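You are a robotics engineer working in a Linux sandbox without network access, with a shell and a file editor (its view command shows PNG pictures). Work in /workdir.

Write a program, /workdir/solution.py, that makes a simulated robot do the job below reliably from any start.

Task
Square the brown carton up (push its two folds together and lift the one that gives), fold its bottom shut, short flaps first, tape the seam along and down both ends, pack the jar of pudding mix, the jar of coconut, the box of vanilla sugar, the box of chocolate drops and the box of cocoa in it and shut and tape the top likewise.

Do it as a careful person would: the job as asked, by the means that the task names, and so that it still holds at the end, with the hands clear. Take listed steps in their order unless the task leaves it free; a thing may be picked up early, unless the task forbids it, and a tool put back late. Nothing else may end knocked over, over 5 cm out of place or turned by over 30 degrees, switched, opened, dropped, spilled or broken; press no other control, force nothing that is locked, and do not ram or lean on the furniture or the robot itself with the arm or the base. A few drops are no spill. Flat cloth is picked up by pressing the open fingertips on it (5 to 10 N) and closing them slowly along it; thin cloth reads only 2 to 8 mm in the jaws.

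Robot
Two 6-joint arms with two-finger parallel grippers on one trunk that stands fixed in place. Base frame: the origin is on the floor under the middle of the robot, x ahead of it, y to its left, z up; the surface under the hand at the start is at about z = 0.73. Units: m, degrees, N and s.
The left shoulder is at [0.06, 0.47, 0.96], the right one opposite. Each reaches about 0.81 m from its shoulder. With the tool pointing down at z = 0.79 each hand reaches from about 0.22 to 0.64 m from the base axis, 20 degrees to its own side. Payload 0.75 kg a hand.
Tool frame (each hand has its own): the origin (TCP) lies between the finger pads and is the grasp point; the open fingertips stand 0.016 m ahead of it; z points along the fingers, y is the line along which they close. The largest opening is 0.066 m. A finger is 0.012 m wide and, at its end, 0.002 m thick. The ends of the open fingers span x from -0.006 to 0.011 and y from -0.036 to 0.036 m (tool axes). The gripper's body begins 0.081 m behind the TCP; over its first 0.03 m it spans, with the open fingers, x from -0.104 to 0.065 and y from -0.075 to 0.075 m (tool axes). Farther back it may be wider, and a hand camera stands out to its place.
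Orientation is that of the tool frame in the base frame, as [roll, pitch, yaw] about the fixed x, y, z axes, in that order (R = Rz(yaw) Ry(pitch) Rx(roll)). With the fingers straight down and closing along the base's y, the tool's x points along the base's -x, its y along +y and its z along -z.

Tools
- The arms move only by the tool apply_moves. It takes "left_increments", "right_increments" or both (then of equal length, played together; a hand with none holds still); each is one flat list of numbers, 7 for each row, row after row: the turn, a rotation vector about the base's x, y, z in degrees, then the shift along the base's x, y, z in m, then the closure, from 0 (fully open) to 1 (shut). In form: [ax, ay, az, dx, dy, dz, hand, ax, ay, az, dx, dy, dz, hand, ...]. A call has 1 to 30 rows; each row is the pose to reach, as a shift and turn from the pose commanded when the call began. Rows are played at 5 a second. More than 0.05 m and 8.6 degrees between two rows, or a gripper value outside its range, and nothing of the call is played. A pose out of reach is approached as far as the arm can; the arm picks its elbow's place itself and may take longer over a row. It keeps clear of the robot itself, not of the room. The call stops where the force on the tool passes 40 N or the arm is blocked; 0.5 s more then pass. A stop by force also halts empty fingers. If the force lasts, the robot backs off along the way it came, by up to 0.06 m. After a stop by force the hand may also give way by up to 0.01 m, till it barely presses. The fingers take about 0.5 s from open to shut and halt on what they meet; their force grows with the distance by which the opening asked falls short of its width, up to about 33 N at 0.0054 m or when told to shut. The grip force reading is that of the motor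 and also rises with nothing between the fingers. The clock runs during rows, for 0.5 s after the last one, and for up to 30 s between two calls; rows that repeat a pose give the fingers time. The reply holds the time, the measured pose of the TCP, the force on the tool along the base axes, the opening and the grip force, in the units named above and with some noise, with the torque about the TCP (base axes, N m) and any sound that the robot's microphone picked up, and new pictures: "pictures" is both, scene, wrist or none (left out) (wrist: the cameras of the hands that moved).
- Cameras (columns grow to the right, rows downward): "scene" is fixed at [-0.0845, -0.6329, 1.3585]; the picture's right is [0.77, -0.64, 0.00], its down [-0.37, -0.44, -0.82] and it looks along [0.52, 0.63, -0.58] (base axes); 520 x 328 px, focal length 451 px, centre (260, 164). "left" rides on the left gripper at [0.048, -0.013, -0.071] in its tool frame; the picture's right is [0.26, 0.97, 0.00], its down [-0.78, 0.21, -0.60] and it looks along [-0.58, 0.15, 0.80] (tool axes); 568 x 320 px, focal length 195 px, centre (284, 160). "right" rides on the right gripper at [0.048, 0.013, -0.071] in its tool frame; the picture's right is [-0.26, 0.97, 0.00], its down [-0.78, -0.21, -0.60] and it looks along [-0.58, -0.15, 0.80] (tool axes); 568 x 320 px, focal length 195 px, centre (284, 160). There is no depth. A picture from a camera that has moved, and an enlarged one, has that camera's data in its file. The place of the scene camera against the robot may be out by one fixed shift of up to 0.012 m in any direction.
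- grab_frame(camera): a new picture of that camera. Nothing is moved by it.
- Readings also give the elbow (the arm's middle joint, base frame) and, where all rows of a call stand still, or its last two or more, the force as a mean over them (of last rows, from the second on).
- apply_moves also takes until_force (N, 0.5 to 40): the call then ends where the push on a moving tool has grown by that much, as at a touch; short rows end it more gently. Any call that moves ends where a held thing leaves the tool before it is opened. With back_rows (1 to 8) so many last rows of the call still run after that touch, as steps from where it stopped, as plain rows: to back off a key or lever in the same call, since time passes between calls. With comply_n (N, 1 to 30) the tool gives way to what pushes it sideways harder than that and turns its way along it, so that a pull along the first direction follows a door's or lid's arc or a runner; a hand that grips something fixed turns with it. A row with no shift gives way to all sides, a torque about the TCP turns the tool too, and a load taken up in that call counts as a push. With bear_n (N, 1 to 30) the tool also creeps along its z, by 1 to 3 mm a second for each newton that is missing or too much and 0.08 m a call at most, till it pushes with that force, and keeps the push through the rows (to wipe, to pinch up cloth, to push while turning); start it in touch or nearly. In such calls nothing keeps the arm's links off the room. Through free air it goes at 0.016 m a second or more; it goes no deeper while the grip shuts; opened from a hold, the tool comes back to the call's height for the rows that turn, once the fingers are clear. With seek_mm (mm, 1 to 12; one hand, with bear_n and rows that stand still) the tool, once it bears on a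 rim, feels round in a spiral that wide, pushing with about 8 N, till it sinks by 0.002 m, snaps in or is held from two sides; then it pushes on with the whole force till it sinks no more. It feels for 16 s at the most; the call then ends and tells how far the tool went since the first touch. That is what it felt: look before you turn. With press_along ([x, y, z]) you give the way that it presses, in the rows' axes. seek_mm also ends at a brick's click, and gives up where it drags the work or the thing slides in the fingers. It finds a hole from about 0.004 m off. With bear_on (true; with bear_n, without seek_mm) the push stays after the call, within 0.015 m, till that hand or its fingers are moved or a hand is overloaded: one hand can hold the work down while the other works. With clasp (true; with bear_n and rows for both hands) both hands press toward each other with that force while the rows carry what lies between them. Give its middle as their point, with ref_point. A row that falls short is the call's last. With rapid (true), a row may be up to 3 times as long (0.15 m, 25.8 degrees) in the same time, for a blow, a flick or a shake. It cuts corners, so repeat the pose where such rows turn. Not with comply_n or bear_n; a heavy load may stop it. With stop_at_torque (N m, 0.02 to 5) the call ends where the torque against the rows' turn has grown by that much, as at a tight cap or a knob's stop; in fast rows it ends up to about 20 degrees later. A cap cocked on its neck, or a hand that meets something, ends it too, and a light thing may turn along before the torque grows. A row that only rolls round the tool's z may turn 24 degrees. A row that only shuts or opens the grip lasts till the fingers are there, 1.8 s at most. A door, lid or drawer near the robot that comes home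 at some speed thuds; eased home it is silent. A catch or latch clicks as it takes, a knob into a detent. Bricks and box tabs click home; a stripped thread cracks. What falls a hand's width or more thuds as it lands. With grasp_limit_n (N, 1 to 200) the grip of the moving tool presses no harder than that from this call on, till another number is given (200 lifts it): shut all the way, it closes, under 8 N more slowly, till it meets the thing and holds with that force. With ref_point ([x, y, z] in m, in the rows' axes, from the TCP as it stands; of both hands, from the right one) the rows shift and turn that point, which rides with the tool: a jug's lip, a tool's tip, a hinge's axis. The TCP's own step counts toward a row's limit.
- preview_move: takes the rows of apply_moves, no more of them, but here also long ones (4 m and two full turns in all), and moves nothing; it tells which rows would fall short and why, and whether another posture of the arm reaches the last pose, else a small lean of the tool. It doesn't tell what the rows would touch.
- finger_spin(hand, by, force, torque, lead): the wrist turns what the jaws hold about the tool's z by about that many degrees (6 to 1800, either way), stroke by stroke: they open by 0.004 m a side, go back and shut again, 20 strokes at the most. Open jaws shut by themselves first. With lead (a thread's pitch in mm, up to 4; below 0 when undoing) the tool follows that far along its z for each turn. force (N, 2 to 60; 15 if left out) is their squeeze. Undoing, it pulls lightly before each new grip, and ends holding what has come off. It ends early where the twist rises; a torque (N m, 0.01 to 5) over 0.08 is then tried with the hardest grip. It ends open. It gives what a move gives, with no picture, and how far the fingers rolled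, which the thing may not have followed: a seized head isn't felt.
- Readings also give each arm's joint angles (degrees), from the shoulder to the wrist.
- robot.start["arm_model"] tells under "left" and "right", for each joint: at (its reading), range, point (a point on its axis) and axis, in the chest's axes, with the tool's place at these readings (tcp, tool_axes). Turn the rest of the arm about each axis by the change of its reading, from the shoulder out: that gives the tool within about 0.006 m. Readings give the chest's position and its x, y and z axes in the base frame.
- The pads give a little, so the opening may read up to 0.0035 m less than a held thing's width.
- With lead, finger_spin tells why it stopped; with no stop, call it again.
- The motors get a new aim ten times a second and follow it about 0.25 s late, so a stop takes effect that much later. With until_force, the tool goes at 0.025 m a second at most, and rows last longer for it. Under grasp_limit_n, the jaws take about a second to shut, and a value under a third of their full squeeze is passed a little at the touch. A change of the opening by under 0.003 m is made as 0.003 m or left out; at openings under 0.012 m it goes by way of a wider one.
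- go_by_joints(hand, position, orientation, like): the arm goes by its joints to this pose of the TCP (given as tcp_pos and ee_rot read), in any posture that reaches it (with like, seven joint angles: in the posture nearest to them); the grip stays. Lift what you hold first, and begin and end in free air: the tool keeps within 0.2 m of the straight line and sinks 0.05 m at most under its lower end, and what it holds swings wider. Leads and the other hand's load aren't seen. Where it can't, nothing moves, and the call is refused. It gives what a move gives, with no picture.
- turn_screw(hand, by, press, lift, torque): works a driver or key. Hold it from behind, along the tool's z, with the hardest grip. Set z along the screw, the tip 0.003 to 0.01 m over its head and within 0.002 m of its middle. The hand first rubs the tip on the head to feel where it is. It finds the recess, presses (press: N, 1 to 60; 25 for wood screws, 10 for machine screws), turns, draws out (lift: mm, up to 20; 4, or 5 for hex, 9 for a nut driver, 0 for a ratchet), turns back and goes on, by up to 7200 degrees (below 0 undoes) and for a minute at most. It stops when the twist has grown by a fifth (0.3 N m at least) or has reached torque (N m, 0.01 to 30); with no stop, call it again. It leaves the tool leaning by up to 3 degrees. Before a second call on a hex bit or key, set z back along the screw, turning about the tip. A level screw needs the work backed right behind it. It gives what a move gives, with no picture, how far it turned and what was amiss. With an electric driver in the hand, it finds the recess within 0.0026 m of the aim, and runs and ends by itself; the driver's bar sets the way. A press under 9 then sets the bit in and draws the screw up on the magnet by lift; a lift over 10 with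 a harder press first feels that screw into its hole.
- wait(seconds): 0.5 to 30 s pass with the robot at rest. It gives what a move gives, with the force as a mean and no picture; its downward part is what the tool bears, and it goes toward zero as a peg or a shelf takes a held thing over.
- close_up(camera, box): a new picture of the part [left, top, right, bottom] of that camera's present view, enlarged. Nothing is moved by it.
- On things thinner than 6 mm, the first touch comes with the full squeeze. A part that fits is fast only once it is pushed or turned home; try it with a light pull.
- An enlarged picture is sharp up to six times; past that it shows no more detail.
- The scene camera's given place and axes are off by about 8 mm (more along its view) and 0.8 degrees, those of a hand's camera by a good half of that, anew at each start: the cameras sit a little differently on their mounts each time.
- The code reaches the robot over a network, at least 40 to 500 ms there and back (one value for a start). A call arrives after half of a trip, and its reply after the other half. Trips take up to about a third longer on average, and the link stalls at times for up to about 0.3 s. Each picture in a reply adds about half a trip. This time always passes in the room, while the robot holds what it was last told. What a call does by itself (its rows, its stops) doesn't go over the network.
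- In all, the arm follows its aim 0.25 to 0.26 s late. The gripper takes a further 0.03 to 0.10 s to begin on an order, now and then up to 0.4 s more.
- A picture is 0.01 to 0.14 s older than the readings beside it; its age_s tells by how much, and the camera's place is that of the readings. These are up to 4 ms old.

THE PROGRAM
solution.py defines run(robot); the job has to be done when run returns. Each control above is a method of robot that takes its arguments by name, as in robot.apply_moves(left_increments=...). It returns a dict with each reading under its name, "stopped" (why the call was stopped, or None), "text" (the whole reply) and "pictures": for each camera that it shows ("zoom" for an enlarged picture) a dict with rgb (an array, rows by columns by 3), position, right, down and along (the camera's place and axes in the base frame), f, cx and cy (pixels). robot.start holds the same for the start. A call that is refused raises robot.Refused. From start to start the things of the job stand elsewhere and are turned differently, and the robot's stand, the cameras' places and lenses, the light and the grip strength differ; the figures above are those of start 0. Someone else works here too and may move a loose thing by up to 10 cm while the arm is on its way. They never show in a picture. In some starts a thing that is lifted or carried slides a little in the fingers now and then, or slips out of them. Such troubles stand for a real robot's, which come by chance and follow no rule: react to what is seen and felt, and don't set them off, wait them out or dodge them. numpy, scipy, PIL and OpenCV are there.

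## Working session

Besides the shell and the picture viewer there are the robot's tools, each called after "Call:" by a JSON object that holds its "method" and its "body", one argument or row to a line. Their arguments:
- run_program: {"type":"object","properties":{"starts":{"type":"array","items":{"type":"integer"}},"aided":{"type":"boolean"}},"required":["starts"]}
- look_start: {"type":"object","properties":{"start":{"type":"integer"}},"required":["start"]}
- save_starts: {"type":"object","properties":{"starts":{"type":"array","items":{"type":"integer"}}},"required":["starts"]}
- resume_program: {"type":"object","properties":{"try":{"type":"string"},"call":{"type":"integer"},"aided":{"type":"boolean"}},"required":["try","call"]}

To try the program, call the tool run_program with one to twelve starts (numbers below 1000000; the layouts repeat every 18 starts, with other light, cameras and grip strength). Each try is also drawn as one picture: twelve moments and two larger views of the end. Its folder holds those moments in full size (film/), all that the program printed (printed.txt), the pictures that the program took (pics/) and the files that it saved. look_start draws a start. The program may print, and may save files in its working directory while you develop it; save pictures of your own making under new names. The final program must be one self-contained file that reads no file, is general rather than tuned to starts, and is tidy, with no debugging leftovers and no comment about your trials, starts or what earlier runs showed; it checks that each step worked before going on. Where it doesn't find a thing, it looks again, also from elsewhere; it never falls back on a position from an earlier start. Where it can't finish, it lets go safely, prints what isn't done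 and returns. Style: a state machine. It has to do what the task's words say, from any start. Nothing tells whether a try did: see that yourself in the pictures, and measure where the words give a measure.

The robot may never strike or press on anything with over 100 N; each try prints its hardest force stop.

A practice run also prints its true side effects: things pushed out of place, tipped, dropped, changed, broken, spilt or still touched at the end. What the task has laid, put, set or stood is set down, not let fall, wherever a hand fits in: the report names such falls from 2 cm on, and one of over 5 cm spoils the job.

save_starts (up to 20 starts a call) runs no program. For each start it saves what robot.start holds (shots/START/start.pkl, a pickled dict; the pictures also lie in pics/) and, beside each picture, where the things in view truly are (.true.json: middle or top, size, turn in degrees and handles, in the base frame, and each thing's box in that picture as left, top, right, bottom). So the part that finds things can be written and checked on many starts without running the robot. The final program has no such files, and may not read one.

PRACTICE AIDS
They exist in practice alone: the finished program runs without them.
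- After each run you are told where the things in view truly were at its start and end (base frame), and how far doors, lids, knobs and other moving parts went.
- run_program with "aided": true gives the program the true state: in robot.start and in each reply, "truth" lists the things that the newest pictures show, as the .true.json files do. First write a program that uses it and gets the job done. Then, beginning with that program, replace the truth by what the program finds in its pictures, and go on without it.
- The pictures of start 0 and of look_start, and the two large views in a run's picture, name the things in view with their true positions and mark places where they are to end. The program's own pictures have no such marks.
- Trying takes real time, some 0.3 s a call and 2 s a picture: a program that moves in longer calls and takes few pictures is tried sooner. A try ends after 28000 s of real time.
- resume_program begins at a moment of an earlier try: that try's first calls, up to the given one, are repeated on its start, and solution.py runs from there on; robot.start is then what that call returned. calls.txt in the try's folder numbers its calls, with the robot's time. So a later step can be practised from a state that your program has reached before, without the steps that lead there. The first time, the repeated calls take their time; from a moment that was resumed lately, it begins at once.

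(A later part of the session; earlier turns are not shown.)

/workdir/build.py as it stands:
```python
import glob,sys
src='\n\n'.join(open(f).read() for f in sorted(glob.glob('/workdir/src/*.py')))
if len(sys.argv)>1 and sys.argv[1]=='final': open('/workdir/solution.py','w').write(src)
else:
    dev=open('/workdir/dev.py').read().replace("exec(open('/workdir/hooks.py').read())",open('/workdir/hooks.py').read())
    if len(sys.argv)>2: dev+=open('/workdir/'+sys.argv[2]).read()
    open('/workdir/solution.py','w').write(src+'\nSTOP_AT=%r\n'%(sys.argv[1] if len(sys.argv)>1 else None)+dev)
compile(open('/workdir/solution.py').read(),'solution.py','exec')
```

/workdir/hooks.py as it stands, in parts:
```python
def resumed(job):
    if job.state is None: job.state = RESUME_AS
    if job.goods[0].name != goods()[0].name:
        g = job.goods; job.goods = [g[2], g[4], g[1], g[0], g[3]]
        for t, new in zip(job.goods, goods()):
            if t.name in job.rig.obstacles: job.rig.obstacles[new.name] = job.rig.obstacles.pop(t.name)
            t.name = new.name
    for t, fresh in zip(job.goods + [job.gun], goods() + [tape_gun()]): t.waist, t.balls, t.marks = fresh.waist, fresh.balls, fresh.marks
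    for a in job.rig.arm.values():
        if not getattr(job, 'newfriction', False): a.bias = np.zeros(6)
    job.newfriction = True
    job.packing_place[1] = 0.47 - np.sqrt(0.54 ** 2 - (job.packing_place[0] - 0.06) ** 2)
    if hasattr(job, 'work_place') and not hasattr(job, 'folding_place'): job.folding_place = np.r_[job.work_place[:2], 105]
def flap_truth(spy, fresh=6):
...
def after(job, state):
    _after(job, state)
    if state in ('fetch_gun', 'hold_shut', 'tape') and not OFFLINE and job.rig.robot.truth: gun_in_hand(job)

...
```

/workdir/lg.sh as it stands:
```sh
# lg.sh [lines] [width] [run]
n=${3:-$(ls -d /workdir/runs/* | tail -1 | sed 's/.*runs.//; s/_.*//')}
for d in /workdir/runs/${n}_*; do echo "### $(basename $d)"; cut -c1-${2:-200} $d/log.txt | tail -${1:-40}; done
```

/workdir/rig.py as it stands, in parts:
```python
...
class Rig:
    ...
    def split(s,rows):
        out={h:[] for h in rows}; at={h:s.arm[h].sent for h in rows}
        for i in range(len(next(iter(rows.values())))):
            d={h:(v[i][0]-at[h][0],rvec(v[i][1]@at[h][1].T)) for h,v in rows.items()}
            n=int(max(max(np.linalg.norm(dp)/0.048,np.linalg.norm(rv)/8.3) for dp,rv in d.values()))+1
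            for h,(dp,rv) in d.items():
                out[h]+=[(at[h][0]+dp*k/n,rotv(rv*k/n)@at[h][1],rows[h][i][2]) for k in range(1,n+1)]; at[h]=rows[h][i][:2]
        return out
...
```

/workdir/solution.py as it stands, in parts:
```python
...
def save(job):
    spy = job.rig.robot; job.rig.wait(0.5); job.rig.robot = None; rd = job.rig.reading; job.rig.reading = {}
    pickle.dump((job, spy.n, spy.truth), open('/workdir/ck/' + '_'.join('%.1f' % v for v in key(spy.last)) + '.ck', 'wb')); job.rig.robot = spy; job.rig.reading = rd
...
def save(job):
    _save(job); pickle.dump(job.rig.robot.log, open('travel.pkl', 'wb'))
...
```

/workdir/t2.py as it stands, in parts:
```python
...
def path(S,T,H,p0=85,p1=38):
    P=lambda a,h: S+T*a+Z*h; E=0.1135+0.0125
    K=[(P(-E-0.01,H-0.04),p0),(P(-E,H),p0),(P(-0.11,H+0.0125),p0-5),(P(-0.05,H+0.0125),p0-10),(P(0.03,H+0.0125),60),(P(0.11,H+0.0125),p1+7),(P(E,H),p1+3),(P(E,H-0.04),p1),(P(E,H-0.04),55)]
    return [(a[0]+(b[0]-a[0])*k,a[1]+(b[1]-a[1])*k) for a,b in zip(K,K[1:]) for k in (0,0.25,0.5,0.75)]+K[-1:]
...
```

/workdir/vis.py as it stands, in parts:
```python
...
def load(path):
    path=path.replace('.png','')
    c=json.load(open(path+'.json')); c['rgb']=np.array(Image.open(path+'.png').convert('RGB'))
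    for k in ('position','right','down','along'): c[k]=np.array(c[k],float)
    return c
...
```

```bash
cd /workdir && sh lg.sh 140 230 | sed 's/ [lrfb]B=[0-9.]*//g; s/ w=8[0-9.]*//'
```

```text
### 077_start3
checkpoint distance [  0.   104.92] clock 728.5
== splay call 351 t 730 real 2 cpu 1
   measured #355 True q 0.79/1 [ 0.411 -0.002] [140.5  -3.7   1.1  -0.3  -0.3   2.4] doubt [0.7 0.7] err [-0.5 -8.4 -0.9] bT=1.5 fT=1.5 rT=0.4
   merit #355 45.0 right |  | lag [-1.  2.  1.] [-0. -3. -1.] F 13 16
   pinch #361 2.3 | bT=1.4 rT=0.4 at [  0.411   0.005 141.368   0.395] | lag [-2.  2. -1.] [-1.  0. -3.] F 9 5
== splay call 365 t 752 real 46 cpu 1
   measured #369 True q 0.75/1 [0.371 0.026] [139.6  -2.5   0.7   0.6   0.1   2.4] doubt [0.6 0.7] err [ 0.9 -8.6 -1. ] bT=1.4 rT=0.4
   best #369 35.0 0 25 1 |  | lag [-2. -2.  0.] [-0. -0. -1.] F 12 15
   best #369 35.0 0 25 1 |  | lag [-2. -2.  0.] [-0. -0. -1.] F 12 15
   bent #373 | bT=-76.1 fT=-74.0 rT=0.4 at [  0.368   0.033 140.862   0.006] | lag [-1.  0. -4.] [-1. -2. -2.] F 10 12
== splay call 376 t 776 real 87 cpu 2
   measured #380 True q 0.72/1 [0.369 0.025] [140.   -2.1   1.6   0.2 -43.8 -44. ] doubt [0.5 0.6] err [ 1.2 -8.3 -0.8] bT=-44.3 fT=-43.3 rT=0.4
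== pack call 381 t 783 real 97 cpu 2
   sees #384 jar of pudding mix True q 0.95/1 moved [-1.  1.  0.] err [ 5. -6.] 0.0 tilt 0
   grip #388 52.9 [-1.3 -0.   0.5] |  | lag [-1. -1.  0.] [ 1. -1.  5.] F 9 5
   measured #394 True q 0.74/1 [0.368 0.026] [139.8  -2.8   2.3  -0.  -43.7 -42.2] doubt [0.9 0.8] err [-0.4 -7.7 -1. ] bT=-44.3 fT=-43.3 rT=0.4
   lowered #398 52.9 | bT=-44.3 fT=-43.3 at [  0.368   0.034 140.827   0.117] | lag [-1.  1. -1.] [ 1. -1.  8.] F 4 3
   packed (-0.075, 0.032, 143, -28, 0) | coconut [-77.  32.  40.] 29 tilt 0 [  0.368   0.031 140.075   0.077]
== pack call 404 t 819 real 169 cpu 2
   sees #407 jar of coconut True q 0.65/1 moved [1. 2. 0.] err [ 7. -4.] 0.0 tilt 0
   grip #411 53.2 [-0.9  0.   2.1] |  | lag [-1. -2. -1.] [ 1. -0.  9.] F 5 2
   measured #418 True q 0.57/4 [0.369 0.026] [139.1  -3.1   1.6   0.7 -45.6 -41.1] doubt [1.1 1.1] err [ 0.3 -4.8 -1. ] bT=-44.1 fT=-43.2 lT=-0.5 rT=0.4
   lowered #422 53.2 | bT=-44.1 fT=-43.2 lT=-0.5 at [  0.368   0.031 140.055   0.13 ] | lag [-1. -0. -0.] [ 1. -1. 10.] F 5 1
   packed (-0.067, -0.037, 232, -27, -3) | mix [-69. -40.  40.] -40 tilt 0; coconut [-76.  33.  40.] 28 tilt 0 [  0.371   0.033 139.611   0.032]
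== pack call 428 t 860 real 249 cpu 3
   sees #431 box of vanilla sugar True q 0.78/6 moved [-1.  2.  1.] err [ 2. -6.] -0.8 tilt 0
   grip #435 38.5 [ 0.5 -0.   0.4] |  | lag [ 1. -0. -0.] [ 1. -1. 11.] F 10 1
   measured #440 True q 0.67/4 [0.367 0.028] [138.1  -3.6   2.3  -4.4 -43.6 -42.5] doubt [0.6 0.6] err [-3.6 -5.6 -1.5] bT=-44.0 fT=-43.1 lT=-1.1 rT=0.4
   lowered #444 38.5 | fT=-43.1 lT=-1.1 at [  0.371   0.033 139.551   0.092] | lag [-1.  0.  0.] [ 1. -1. 11.] F 5 1
   packed (-0.007, 0.028, 230, 6, -5) | mix [-69. -39.  40.] -40 tilt 0; coconut [-84.  38.  40.] 37 tilt 0; sugar [-2. 30. 25.] 49 tilt 0 [  0.371   0.033 139.796   0.038]
== pack call 450 t 895 real 315 cpu 4
   sees #453 box of chocolate drops True q 0.97/1 moved [-3.  3. -0.] err [ 3. -9.] -0.7 tilt 0
   grip #457 44.3 [ 1.9  0.  -0. ] |  | lag [ 1. -2.  0.] [ 1. -1. 12.] F 16 1
   measured #463 True q 0.69/4 [0.369 0.028] [138.3  -3.    1.6  -4.1 -44.7 -45.4] doubt [0.8 0.8] err [-1.9 -4.8 -1.5] bT=-44.0 fT=-43.1 lT=-1.1 rT=0.4
   lowered #467 44.3 | bT=-44.0 fT=-43.1 rT=0.4 at [  0.371   0.033 139.765   0.09 ] | lag [-1.  0. -1.] [ 1. -1. 12.] F 6 1
   packed (0.057, -0.005, 139, 9, -5) | mix [-69. -39.  40.] -40 tilt 0; coconut [-84.  38.  40.] 37 tilt 0; sugar [-2. 30. 25.] 49 tilt 0; drops [58. -8. 26.] -41 tilt 0 [  0.371   0.033 139.797   0.059]
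== pack call 473 t 935 real 393 cpu 4
   sees #475 box of cocoa True q 1.00/1 moved [-1.  1. -1.] err [ 2. -7.] -1.0 tilt 0
   grip #478 44.2 [-0.8  0.   0.4] |  | lag [-1.  2. -0.] [ 1. -1. 12.] F 11 1
   measured #484 True q 0.68/4 [0.371 0.026] [138.6  -2.9  -0.4  -1.4 -43.9 -45.7] doubt [0.6 0.7] err [-0.4 -6.9 -1.2] bT=-44.0 fT=-43.1 lT=-1.1 rT=0.4
   lowered #488 44.2 | bT=-44.0 rT=0.4 at [  0.371   0.033 139.74    0.03 ] | lag [-2. -1.  4.] [ 1. -1. 12.] F 8 1
   packed (0.005, -0.035, 230, -3, 3) | mix [-69. -38.  40.] -40 tilt 0; coconut [-85.  39.  40.] 39 tilt 0; sugar [-3. 32. 25.] 49 tilt 0; drops [58. -7. 26.] -41 tilt 0; cocoa [  1. -29.  34.] 49 tilt 0 [  0.373   0.044 138.746 
== pack call 494 t 969 real 457 cpu 5
== fold_shorts call 495 t 970 real 458 cpu 5
   measured #499 True q 0.70/1 [0.373 0.036] [137.3  -2.    2.3  -1.6 -44.  -44.6] doubt [0.5 0.6] err [ 0.4 -7.9 -1.4] bT=-43.9 fT=-42.9 lT=-1.0 rT=0.4
   merit #499 42.0 right |  | lag [ 1. -1. -2.] [ 1. -1.  7.] F 14 9
   pinch #504 2.5 | fT=-42.8 lT=-1.0 rT=0.4 at [  0.373   0.045 138.65    0.021] | lag [-2.  1. -1.] [ 0.  0. -0.] F 9 11
== fold_shorts call 508 t 994 real 504 cpu 6
   measured #512 True q 0.74/1 [ 0.398 -0.149] [106.2  -1.5   2.2  -1.9 -43.4 -44.8] doubt [0.6 0.5] err [-2.8 -9.4 -1. ] bT=-43.9 fT=-43.3 lT=-1.0 rT=0.4
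   creased #517 | lT=110.2 rT=115.6 at [  0.401  -0.14  107.274   0.078] | lag [-3. -0. -2.] [-2.  1.  2.] F 19 12
   rest #520 | bT=-43.9 fT=-43.3 lT=66.0 rT=69.6 at [  0.401  -0.14  107.242   0.06 ] | lag [-1. -1. -1.] [-1.  0. -1.] F 20 8
== fold_longs call 521 t 1027 real 579 cpu 6
   measured #525 True q 0.74/1 [ 0.399 -0.149] [106.1  -1.5  67.2  67.  -44.5 -44.7] doubt [0.6 0.4] err [-1.6 -8.7 -1.1] bT=-43.9 fT=-43.3 lT=66.0 rT=69.6
   merit #525 37.49 right |  | lag [ 0. -1. -0.] [ 0.  0. -1.] F 7 12
   pinch #531 2.3 | fT=-44.4 lT=66.0 rT=69.6 at [  0.401  -0.14  107.283   0.025] | lag [-0.  2. -1.] [ 1. -1. -1.] F 6 7
== fold_longs call 535 t 1053 real 626 cpu 6
   measured #539 True q 0.78/1 [ 0.405 -0.153] [147.5  -2.3  67.3  67.5 -43.4 -45.3] doubt [0.5 0.6] err [-3.2 -9.2 -1.2] bT=-43.9 fT=-43.3 lT=66.0 rT=69.5
   down #547 41.9 | bT=-43.8 fT=-43.3 lT=81.7 rT=85.4 at [  0.408  -0.143 148.441   0.067] | lag [-3.  1. -5.] [-0. -1.  4.] F 5 15
   far #549 57.8 | bT=90.3 fT=-43.3 lT=90.1 rT=91.2 at [  0.407  -0.144 147.489   0.062] | lag [-2. -1.  7.] [-1. -3. -5.] F 22 6
   flat #549 4.7 |  | lag [-2. -1.  7.] [-1. -3. -5.] F 22 6
   near #553 | bT=90.3 fT=90.3 lT=90.0 rT=90.0 at [  0.408  -0.145 147.508   0.037] | lag [-1. -2.  7.] [2. 0. 8.] F 17 16
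   flat #553 3.9 |  | lag [-1. -2.  7.] [2. 0. 8.] F 17 16
== fetch_gun call 557 t 1118 real 769 cpu 7
   measured #561 True q 0.76/1 [ 0.404 -0.154] [146.6  -3.3  88.   88.   54.4  54.6] doubt [0.7 0.6] err [-4.1 -8.8 -0.9] bT=52.9 fT=52.6 lT=88.2 rT=88.2
   sees #565 tape gun True q 0.74/6 moved [ 4. -3. -1.] err [-11.  -7.] -1.1 tilt 0
   grip #569 21.7 [ 0.2 -0.   0.1] |  | lag [-1.  1.  8.] [0. 0. 0.] F 8 9
   gun off (gun axes) [10.1  7.9  2. ] -6.0 7 model -7 7 fresh 0
== hold_shut call 572 t 1141 real 804 cpu 8
   held #578 | bT=90.3 fT=90.3 lT=90.0 rT=90.0 at [  0.408  -0.145 147.488   0.008] | lag [-2. -1.  5.] [ -1.  -0. -10.] F 21 2
   flat #578 6.7 |  | lag [-2. -1.  5.] [ -1.  -0. -10.] F 21 2
   gun off (gun axes) [ -2.3  -3.4 -13.6] -33.0 90 model -37 89 fresh 0
== tape call 580 t 1161 real 853 cpu 8
     #581 [-146  20] 70 [-143  4  12] [-2 -3 5] [0 0] 21.7 
     #582 [-136 -48] 70 [-135  2 -50] [-2 -4 6] [0 0] 21.7 
     #584 [-126 -48] 70 [-110  1 -55] [-2 -4 11] [11 0] 22.9 
     #585 [-126 -43] 70 [-105  2 -49] [-2 -5 14] [13.5 0 ] 22.7 heard: rip, snap, rip
     #586 [-126 -32] 70 [-103  -1 -35] [-2 -5 16] [14.5 0 ] 23.0 heard: rip
     #587 [-126 -18] 70 [-103  -2 -19] [-2 -3 16] [14.5 0 ] 23.1 heard: rip
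     #588 [-126  -5] 70 [-101  -2  -4] [-2 -3 16] [14.5 0 ] 23.3 
     #590 [-132  0] 70 [-130  2  11] [-4 -4 10] [0 0] 21.7 
     #591 [-129  26] 70 [-130  0  26] [-3 -4 9] [0 0] 21.7 
     #592 [-105  22] 70 [-106  -0  22] [-3 -3 9] [0 0] 21.7 
     #593 [-105  10] 70 [-105  -0  12] [-3 -3 9] [ 0 -7] 21.7 
     #594 [-85 10] 70 [-87  1 13] [-2 -4 9] [ 0 -8] 21.7 heard: rip
     #595 [-65 10] 70 [-66  2 13] [-1 -5 9] [ 0 -8] 21.7 heard: rip
     #596 [-45 10] 70 [-45  1 13] [-1 -6 9] [ 0 -8] 21.7 heard: rip
     #597 [-25 10] 70 [-26  1 13] [-1 -6 9] [ 0 -8] 21.7 heard: rip
   begun #598 | bT=90.3 fT=90.3 lT=90.0 rT=90.0 at [  0.404  -0.143 146.931   0.079] | lag [-1. -1.  4.] [-1. -4. -7.] F 21 13
     #600 [-2 10] 65 [ 0 1 13] [-2 -7 9] [ 0 -7] 21.7 heard: rip
     #601 [20 10] 65 [16 1 13] [ 0 -7 9] [ 0 -8] 21.7 heard: rip
     #602 [42 10] 65 [40 -3 13] [ 1 -6 9] [ 0 -8] 21.7 heard: rip
     #603 [64 10] 65 [64 -1 13] [ 1 -5 9] [ 0 -8] 21.7 heard: rip
     #604 [86 10] 65 [85 -1 13] [ 1 -4 9] [ 0 -8] 21.7 heard: rip
     #605 [108 10] 65 [107 -0 13] [ 2 -4 9] [ 0 -8] 21.7 heard: rip
     #608 [112 24] 60 [116  1 27] [-0 -5 8] [0 0] 21.7 
     #609 [136 20] 30 [137 -2 21] [-1 -4 7] [0 0] 21.7 
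     #610 [132 -8] 30 [131 -1 -7] [-1 -3 7] [0 0] 21.7 
     #611 [122 -8] 30 [119  2 -7] [-1 -4 6] [-7 0] 22.7 heard: rip
     #612 [122 -24] 30 [118  2 -21] [-1 -6 4] [-8 0] 22.7 
     #613 [122 -40] 30 [118  1 -38] [-1 -6 3] [-8 0] 22.7 heard: rip, snap, rip
     #614 [122 -56] 30 [118 -1 -55] [-1 -5 3] [-8 0] 22.7 heard: rip
     #615 [122 -60] 52 [121 -3 -54] [-1 -4 -1] [-8 0] 22.9 
     #616 [151 -50] 45 [151 -0 -57] [-0 -4 4] [0 0] 22.7 
     #617 [156 80] 45 [158  1 74] [-1 -4 7] [0 0] 22.7 heard: snap
   taped #619 [4 4 6 4] | bT=90.3 fT=90.2 lT=90.0 rT=90.0 at [  0.404  -0.143 147.024   0.053] | lag [-2. -2. -0.] [-1. -0. -8.] F 8 11
   gun off (gun axes) [ 2.3 -7.5 -8. ] -33.0 89 model -34 89 fresh 0
== stow_gun call 621 t 1228 real 1060 cpu 8
== END None call 630 t 1253 real 1114 cpu 9
```

View /workdir/runs/077_start3/film.png

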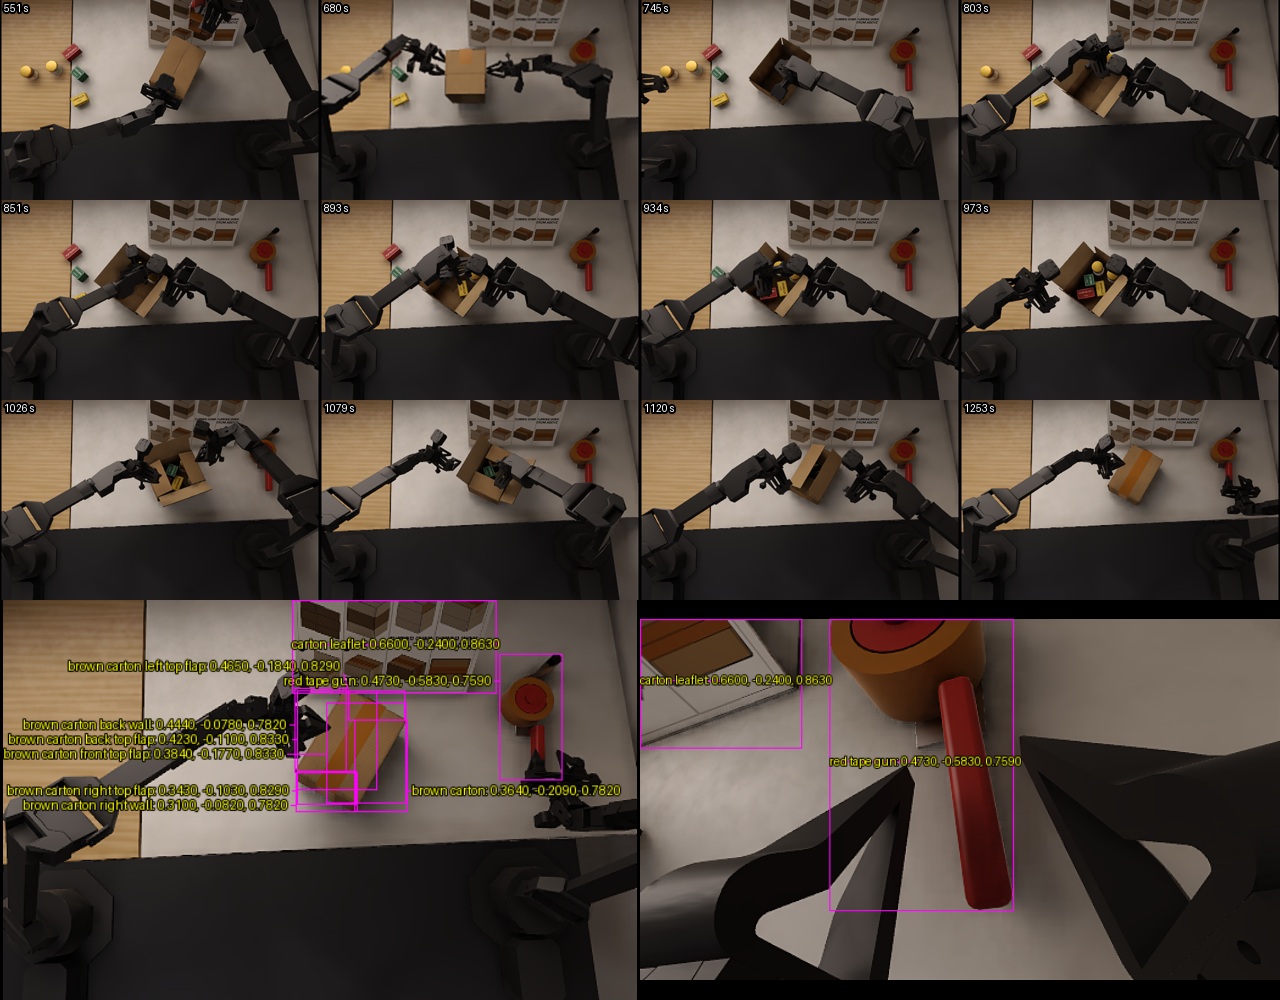

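```bash
cd /workdir
ls runs | grep -c ^065; python -c "
from PIL import Image
import glob
f=sorted(glob.glob('runs/077_start3/film/*'))
o=Image.new('RGB',(1280,800))
for k,i in enumerate((7,8,9,10,11,0)):
    a=Image.open(f[i]); o.paste(a.crop((230,0,520,270)).resize((426,400),Image.LANCZOS),(k%3*426,k//3*400))
o.save('view/m.png')"; python - <<'EOF'
import pickle,glob,numpy as np,sys,os
sys.path.insert(0,'/workdir')
import solution
o=[]
for f in sorted(glob.glob('/workdir/ck/*.ck'),key=os.path.getmtime)[-22:]:
    job,n,truth=pickle.load(open(f,'rb')); t=truth['carton leaflet']; print(n,job.state,t['centre'],t['yaw'],t['at'])
EOF
```

```text
8
316 tip_over [0.66, -0.24, 0.863] -93.0 316
331 tip_over [0.66, -0.24, 0.863] -93.0 320
345 splay [0.66, -0.24, 0.863] -93.0 341
350 None [0.66, -0.24, 0.863] -93.0 341
351 splay [0.66, -0.24, 0.863] -93.0 351
365 splay [0.66, -0.24, 0.863] -93.0 352
376 splay [0.66, -0.24, 0.863] -93.0 352
381 pack [0.66, -0.24, 0.863] -93.0 352
404 pack [0.66, -0.24, 0.863] -93.0 352
428 pack [0.66, -0.24, 0.863] -93.0 352
450 pack [0.66, -0.24, 0.863] -93.0 352
473 pack [0.66, -0.24, 0.863] -93.0 352
494 pack [0.66, -0.24, 0.863] -93.0 352
495 fold_shorts [0.66, -0.24, 0.863] -93.0 352
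508 fold_shorts [0.66, -0.24, 0.863] -93.0 352
521 fold_longs [0.66, -0.24, 0.863] -93.0 352
535 fold_longs [0.66, -0.24, 0.863] -93.0 352
557 fetch_gun [0.66, -0.24, 0.863] -93.0 352
572 hold_shut [0.66, -0.24, 0.863] -93.0 572
580 tape [0.66, -0.24, 0.863] -93.0 580
621 stow_gun [0.66, -0.24, 0.863] -93.0 621
630 None [0.66, -0.24, 0.863] -93.0 630
```

View /workdir/view/m.png

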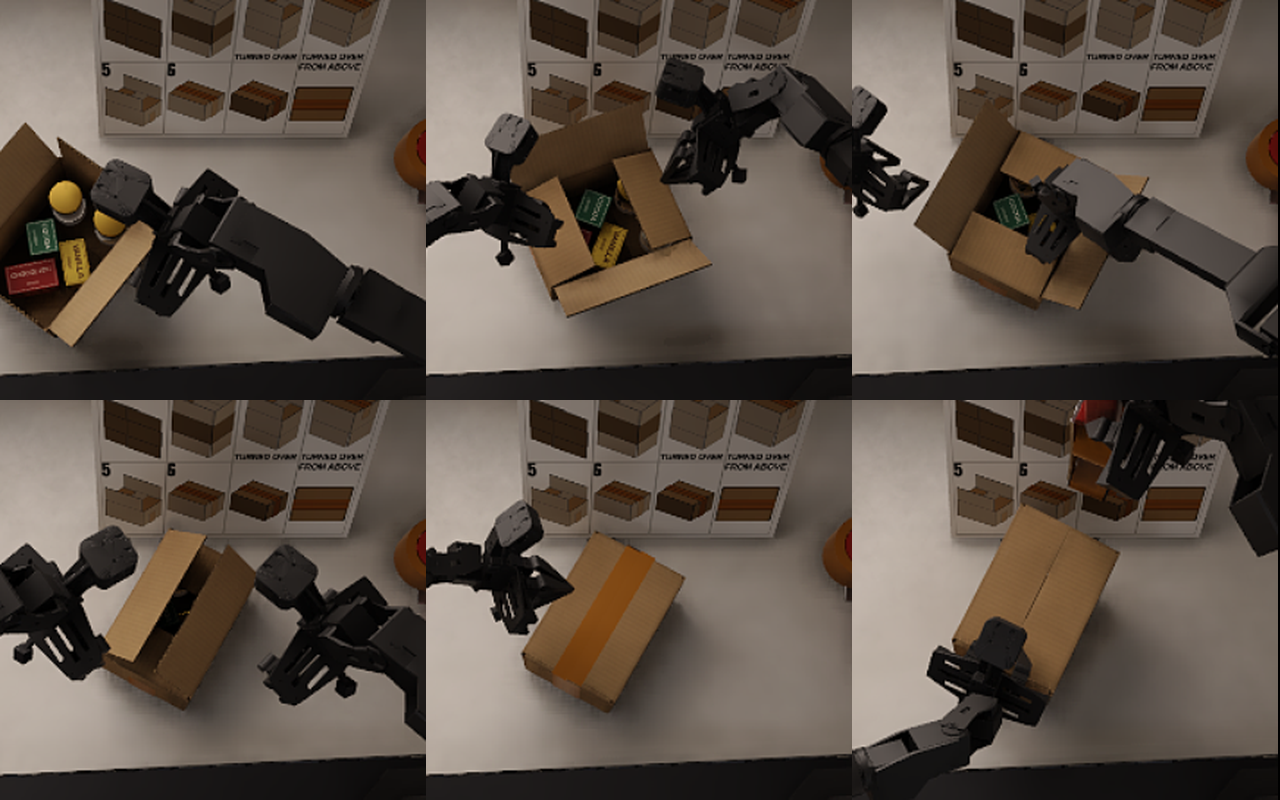

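```bash
cd /workdir && python - <<'EOF'
import pickle,glob,numpy as np,sys,os
sys.path.insert(0,'/workdir')
import solution
for f in sorted(glob.glob('/workdir/ck/*.ck'),key=os.path.getmtime)[:-22]:
    try: job,n,truth=pickle.load(open(f,'rb'))
    except Exception as e: continue
    t=truth.get('carton leaflet')
    if t and abs(t['centre'][1]+0.24)<0.005 and t['centre'][0]<0.67: print(n,job.state,t['centre'],t['yaw'],t['at'], job.opening_place if hasattr(job,'opening_place') else '')
EOF
cat runs/072_start3/log.txt | cut -c1-200 | head -60
```

```text
1 survey [0.637, -0.24, 0.863] -91.0 1 
39 clear [0.637, -0.24, 0.863] -91.0 39 [ 0.4  -0.15  0.  ]
57 clear [0.637, -0.24, 0.863] -91.0 57 [ 0.4  -0.15  0.  ]
73 clear [0.637, -0.24, 0.863] -91.0 73 [ 0.4  -0.15  0.  ]
87 clear [0.637, -0.24, 0.863] -91.0 87 [ 0.4  -0.15  0.  ]
103 clear [0.637, -0.24, 0.863] -91.0 103 [ 0.4  -0.15  0.  ]
119 clear [0.637, -0.24, 0.863] -91.0 119 [ 0.4  -0.15  0.  ]
120 position [0.637, -0.24, 0.863] -91.0 120 [ 0.4  -0.15  0.  ]
130 position [0.637, -0.24, 0.863] -91.0 130 [ 0.4  -0.15  0.  ]
135 pry [0.637, -0.24, 0.863] -91.0 135 [ 0.4  -0.15  0.  ]
152 judge_opening [0.637, -0.24, 0.863] -91.0 135 [ 0.4  -0.15  0.  ]
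157 squeeze [0.637, -0.24, 0.863] -91.0 157 [ 0.4  -0.15  0.  ]
169 judge_opening [0.64, -0.241, 0.863] -91.0 163 [ 0.4  -0.15  0.  ]
174 stand [0.643, -0.24, 0.863] -91.0 172 [ 0.4  -0.15  0.  ]
183 stand [0.643, -0.24, 0.863] -91.0 172 [ 0.4  -0.15  0.  ]
191 stand [0.643, -0.24, 0.863] -91.0 172 [ 0.4  -0.15  0.  ]
199 stand [0.643, -0.24, 0.863] -91.0 172 [ 0.4  -0.15  0.  ]
207 stand [0.643, -0.24, 0.863] -91.0 172 [ 0.4  -0.15  0.  ]
215 None [0.643, -0.24, 0.863] -91.0 172 [ 0.4  -0.15  0.  ]
175 stand [0.643, -0.24, 0.863] -91.0 175 [ 0.4  -0.15  0.  ]
189 fold_shorts [0.643, -0.24, 0.863] -91.0 181 [ 0.4  -0.15  0.  ]
202 fold_longs [0.643, -0.24, 0.863] -91.0 181 [ 0.4  -0.15  0.  ]
216 fold_longs [0.643, -0.24, 0.863] -91.0 181 [ 0.4  -0.15  0.  ]
245 None [0.643, -0.24, 0.863] -91.0 181 [ 0.4  -0.15  0.  ]
217 fold_longs [0.643, -0.24, 0.863] -91.0 181 [ 0.4  -0.15  0.  ]
239 fetch_gun [0.643, -0.24, 0.863] -91.0 181 [ 0.4  -0.15  0.  ]
253 hold_shut [0.643, -0.24, 0.863] -91.0 181 [ 0.4  -0.15  0.  ]
261 tape [0.643, -0.24, 0.863] -91.0 181 [ 0.4  -0.15  0.  ]
325 stow_gun [0.643, -0.24, 0.863] -91.0 181 [ 0.4  -0.15  0.  ]
339 None [0.66, -0.24, 0.863] -93.0 337 [ 0.4  -0.15  0.  ]
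262 tape [0.643, -0.24, 0.863] -91.0 181 [ 0.4  -0.15  0.  ]
307 stow_gun [0.66, -0.24, 0.863] -93.0 307 [ 0.4  -0.15  0.  ]
== survey call 1 t 1 real 1 cpu 0
calibration quality 0.81 L [ 1.   0.1 -0.1 -0.1 -1.4  2.6] [-4.  0.  5.] R [ 0.1  0.2  0.2 -3.   1.7 -0.3] [-1. -4. -1.]
   drops [-0. -9.] -0.8; sugar [-1. -6.] -1.0; jar [-0. -5.] 0.0; cocoa [-3.  0.] -89.7; jar [-7. -8.] 0.0; gun [-9. -8.] -0.9
   leaflet [ 0.534 -0.25 ] -1 (array([ 0.541, -0.238]), -1.0) edge 0.152 [ 0.4  -0.15  0.  ] [  0.4   -0.15 150.  ] [  0.37    0.028 140.   ]
== clear call 39 t 95 real 120 cpu 5
   sees #42 box of cocoa True q 0.40/4 moved [ 7. -8. 89.] err [ 5. -8.] -0.7 tilt 0
   sees #45 box of cocoa True q 0.44/4 moved [-4.  3.  0.] err [ 1. -5.] -0.6 tilt 0
   grip #49 44.2 | w=2.0 at [ 0.294 -0.153  2.364  0.114] | lag [ 0.  0. -0.] [-1. -3.  8.] F 9 2
== clear call 57 t 124 real 156 cpu 6
   sees #60 first jar True q 0.58/4 moved [ 1. -2.  0.] err [ 0. -7.] 0.0 tilt 0
   grip #65 51.6 | w=2.0 at [ 0.294 -0.153  2.364  0.114] | lag [ 1.  1. -1.] [-1. -3.  8.] F 16 2
== clear call 73 t 151 real 192 cpu 7
   sees #76 box of vanilla sugar True q 0.78/1 moved [-1. -0. -0.] err [-2. -6.] -1.0 tilt 0
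   grip #80 38.5 | w=2.0 at [ 0.294 -0.153  2.364  0.114] | lag [-1. -0. -2.] [-1. -3.  9.] F 10 2
== clear call 87 t 176 real 227 cpu 8
   sees #90 box of chocolate drops True q 0.92/1 moved [ 0.  0. -0.] err [-0. -9.] -0.9 tilt 0
   grip #95 44.3 | w=2.0 at [ 0.294 -0.153  2.329  0.115] | lag [ 1. -2. -1.] [-0. -3.  9.] F 18 1
== clear call 103 t 201 real 261 cpu 8
   sees #106 second jar True q 0.79/1 moved [4. 1. 0.] err [-3. -7.] 0.0 tilt 0
   grip #111 52.6 | w=2.0 at [ 0.294 -0.153  2.364  0.114] | lag [ 1.  1. -1.] [-0. -3.  9.] F 15 1
== clear call 119 t 229 real 303 cpu 9
== position call 120 t 230 real 304 cpu 9
   measured #124 True q 0.85/1 [ 0.289 -0.162] [1.  2.8] doubt [0.4 0.4] err [-5.1 -9.1 -1.4] w=2.0
== position call 130 t 253 real 331 cpu 9
   measured #134 True q 0.73/1 [ 0.397 -0.15 ] [0.5 2.9] doubt [0.4 0.4] err [ -4.5 -10.   -1.6] w=2.0
== pry call 135 t 261 real 342 cpu 9
   over #141 [-130.7   -5.2    5.5] |  | lag [-1. -0. -1.] [ 1. -1.  2.] F 7 25
   push #143 [-122.5   -5.2    6.8] | w=2.0 at [ 0.404 -0.14   1.084  0.118] | lag [-2. -0.  1.] [ 1. -1.  2.] F 17 25
   pin #145 [-121.5   -4.1    2.9] | w=2.0 at [ 0.404 -0.14   0.977  0.112] | lag [-0.  1. -0.] [ 1. -1.  2.] F 19 24
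   lifted #147 | bB=-3.0 fB=-4.3 fT=1.7 lT=-0.6 rB=6.6 w=43.5 at [ 0.406 -0.121  2.057 16.968] | lag [-2.  0. -0.] [-3. -2. -2.] F 22 16
== judge_opening call 152 t 296 real 399 cpu 10
   measured #156 True q 0.69/4 [ 0.398 -0.144] [ 0.4 16.5] doubt [0.3 0.3] err [-5.4 -9.1 -0.6] bB=0.5 fB=-0.4 fT=1.3 lB=-0.9 lT=-0.6 w=15.1
== squeeze call 157 t 303 real 407 cpu 10
   bend #164 126 116.8 | bB=0.5 lB=-0.9 lT=-0.6 rB=0.4 rT=0.8 w=135.0 at [ 0.414 -0.159  1.173  5.7  ] | lag [  6.  19. -19.] [ 11. -12.  10.] F 19 30
   bend #166 128 116.8 | bB=0.5 lB=-0.9 lT=-0.6 rB=0.4 rT=0.8 w=135.0 at [ 0.415 -0.159  1.145  5.656] | lag [  6.  19. -19.] [ 11. -14.  12.] F 20 36
== judge_opening call 169 t 352 real 479 cpu 10
   measured #173 True q 0.74/1 [ 0.399 -0.164] [ 1.2 91.9] doubt [0.7 0.6] err [-4.3 -9.  -0.7] bB=0.5 lB=-0.8 lT=-0.6 rB=0.4 rT=0.8 w=92.5
== stand call 174 t 359 real 488 cpu 10
   merits #176 [  -12.     4. -1099. -1099. -1100.     2. -1100. -1100. -1102.     7. -1102. -1102.   -18.   -18. -1100. -1100.] | bB=0.5 lB=-0.8 lT=-0.6 rB=0.4 rT=0.8 w=92.5 at [ 0.404 -0.155  1.913 
   SHORT call 178 right hand out of reach, approached as far as the arm can: row 1 (row 1: the arm would meet the robot's body; short by 0.012 m and 1.0 degrees)
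stand: a pose was out of reach
== stand call 183 t 376 real 507 cpu 11
   merits #184 [  -12.     4. -1099. -1099. -1100.     2. -1100. -1100. -1102.     7. -1102. -1102.   -18.   -18. -1100. -1100.] | bB=0.5 lB=-0.8 lT=-0.6 rB=0.4 rT=0.8 w=92.5 at [ 0.404 -0.155  1.913 
   SHORT call 186 right hand out of reach, approached as far as the arm can: row 1 (row 1: the arm would meet the robot's body; short by 0.013 m and 0.0 degrees)
stand: a pose was out of reach
== stand call 191 t 387 real 519 cpu 11
   merits #192 [  -12.     4. -1099. -1099. -1100.     2. -1100. -1100. -1102.     7. -1102. -1102.   -18.   -18. -1100. -1100.] | bB=0.5 lB=-0.8 lT=-0.6 rB=0.4 rT=0.8 w=92.5 at [ 0.404 -0.155  1.913 
   SHORT call 194 right hand out of reach, approached as far as the arm can: row 1 (row 1: the arm would meet the robot's body; short by 0.013 m and 0.0 degrees)
stand: a pose was out of reach
== stand call 199 t 397 real 532 cpu 11
   merits #200 [  -12.     4. -1099. -1099. -1100.     2. -1100. -1100. -1102.     7. -1102. -1102.   -18.   -18. -1100. -1100.] | bB=0.5 lB=-0.8 lT=-0.6 rB=0.4 rT=0.8 w=92.5 at [ 0.404 -0.155  1.913 
   SHORT call 202 right hand out of reach, approached as far as the arm can: row 1 (row 1: the arm would meet the robot's body; short by 0.012 m and 0.0 degrees)
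stand: a pose was out of reach
== stand call 207 t 408 real 543 cpu 11
   merits #208 [  -12.     4. -1099. -1099. -1100.     2. -1100. -1100. -1102.     7. -1102. -1102.   -18.   -18. -1100. -1100.] | bB=0.5 lB=-0.8 lT=-0.6 rB=0.4 rT=0.8 w=92.5 at [ 0.404 -0.155  1.913 
   SHORT call 210 right hand out of reach, approached as far as the arm can: row 1 (row 1: the arm would meet the robot's body; short by 0.012 m and 0.0 degrees)
stand: a pose was out of reach
== END None call 215 t 418 real 554 cpu 11
```

```bash
cd /workdir && python -c "
from PIL import Image,ImageDraw
import glob
f=sorted(glob.glob('runs/073_start3/film/*')+glob.glob('runs/074_start3/film/*')+glob.glob('runs/075_start3/film/*')+glob.glob('runs/076_start3/film/*'),key=lambda p:int(p.split('_')[-1][:-5]))
f=[p for p in f if 330<int(p.split('_')[-1][:-5])<640]; print(len(f))
o=Image.new('RGB',(1280,220*((len(f)+3)//4)))
for k,p in enumerate(f):
    a=Image.open(p).crop((260,0,580,220)); d=ImageDraw.Draw(a); d.text((2,2),p[5:8]+' '+p.split('_')[-1],fill='yellow'); d.line((0,91,320,91),fill='cyan'); o.paste(a,(k%4*320,k//4*220))
o.save('view/m.png')"
```

```text
19
```

View /workdir/view/m.png

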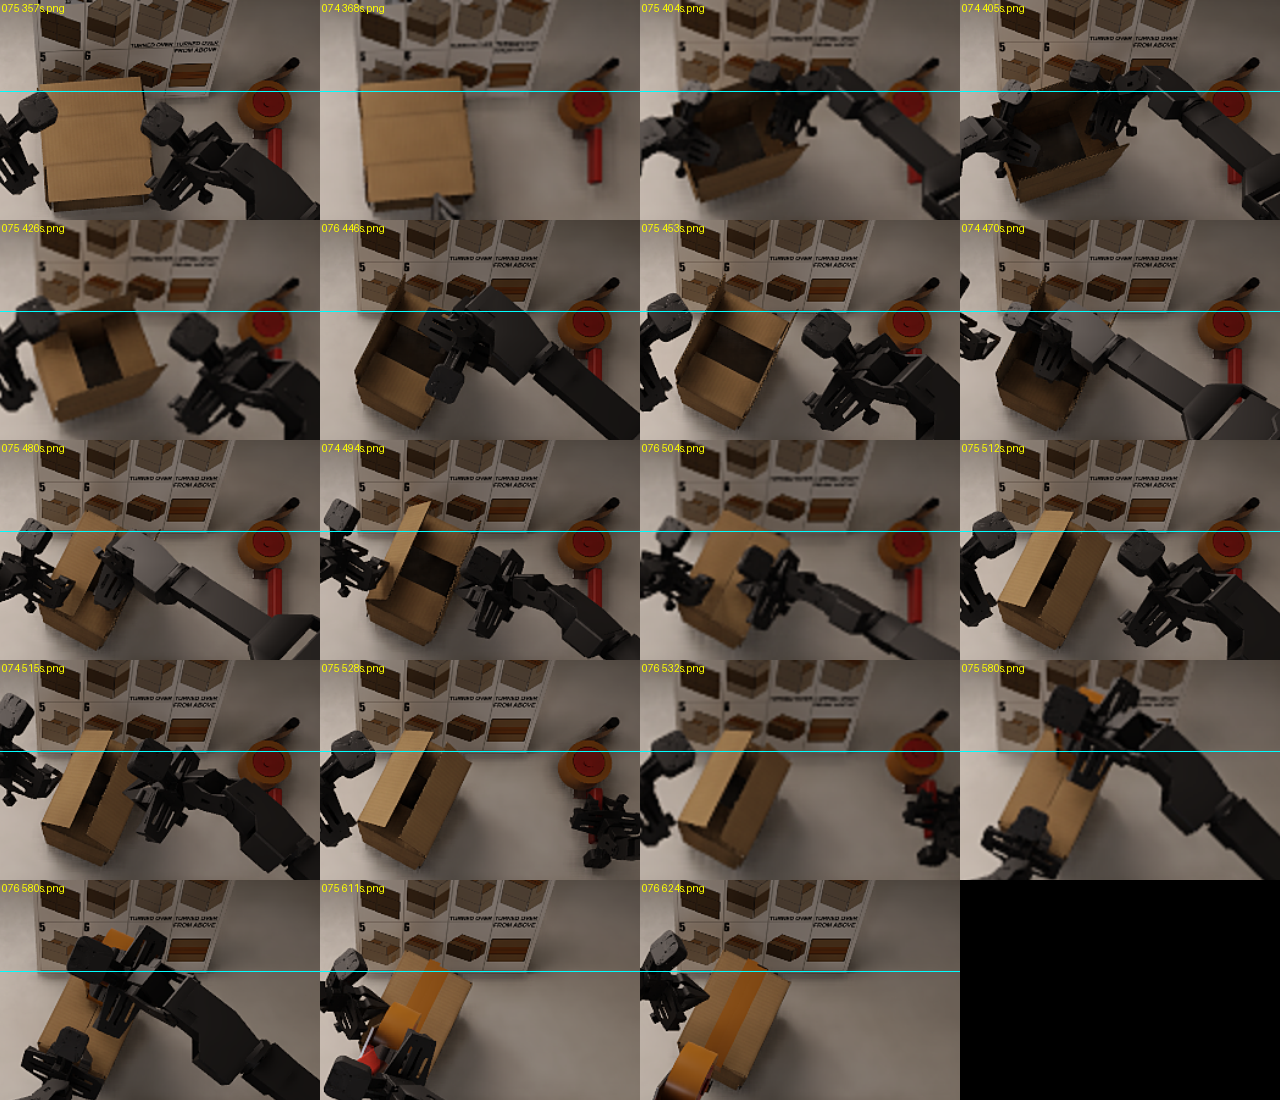

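```bash
cd /workdir && python - <<'EOF'
s=open('hooks.py').read()
s=s.replace("""    job.packing_place[1] = 0.47 - np.sqrt(0.54 ** 2 - (job.packing_place[0] - 0.06) ** 2)
""","")
s=s.replace("if state in ('fetch_gun', 'hold_shut', 'tape') and","if state in ('hold_shut', 'tape') and")
open('hooks.py','w').write(s)
EOF
mkdir -p ck_old && python build.py None && free -m
```

```text
               total        used        free      shared  buff/cache   available
Mem:            3984         367        3255          13         588        3617
Swap:              0           0           0
```

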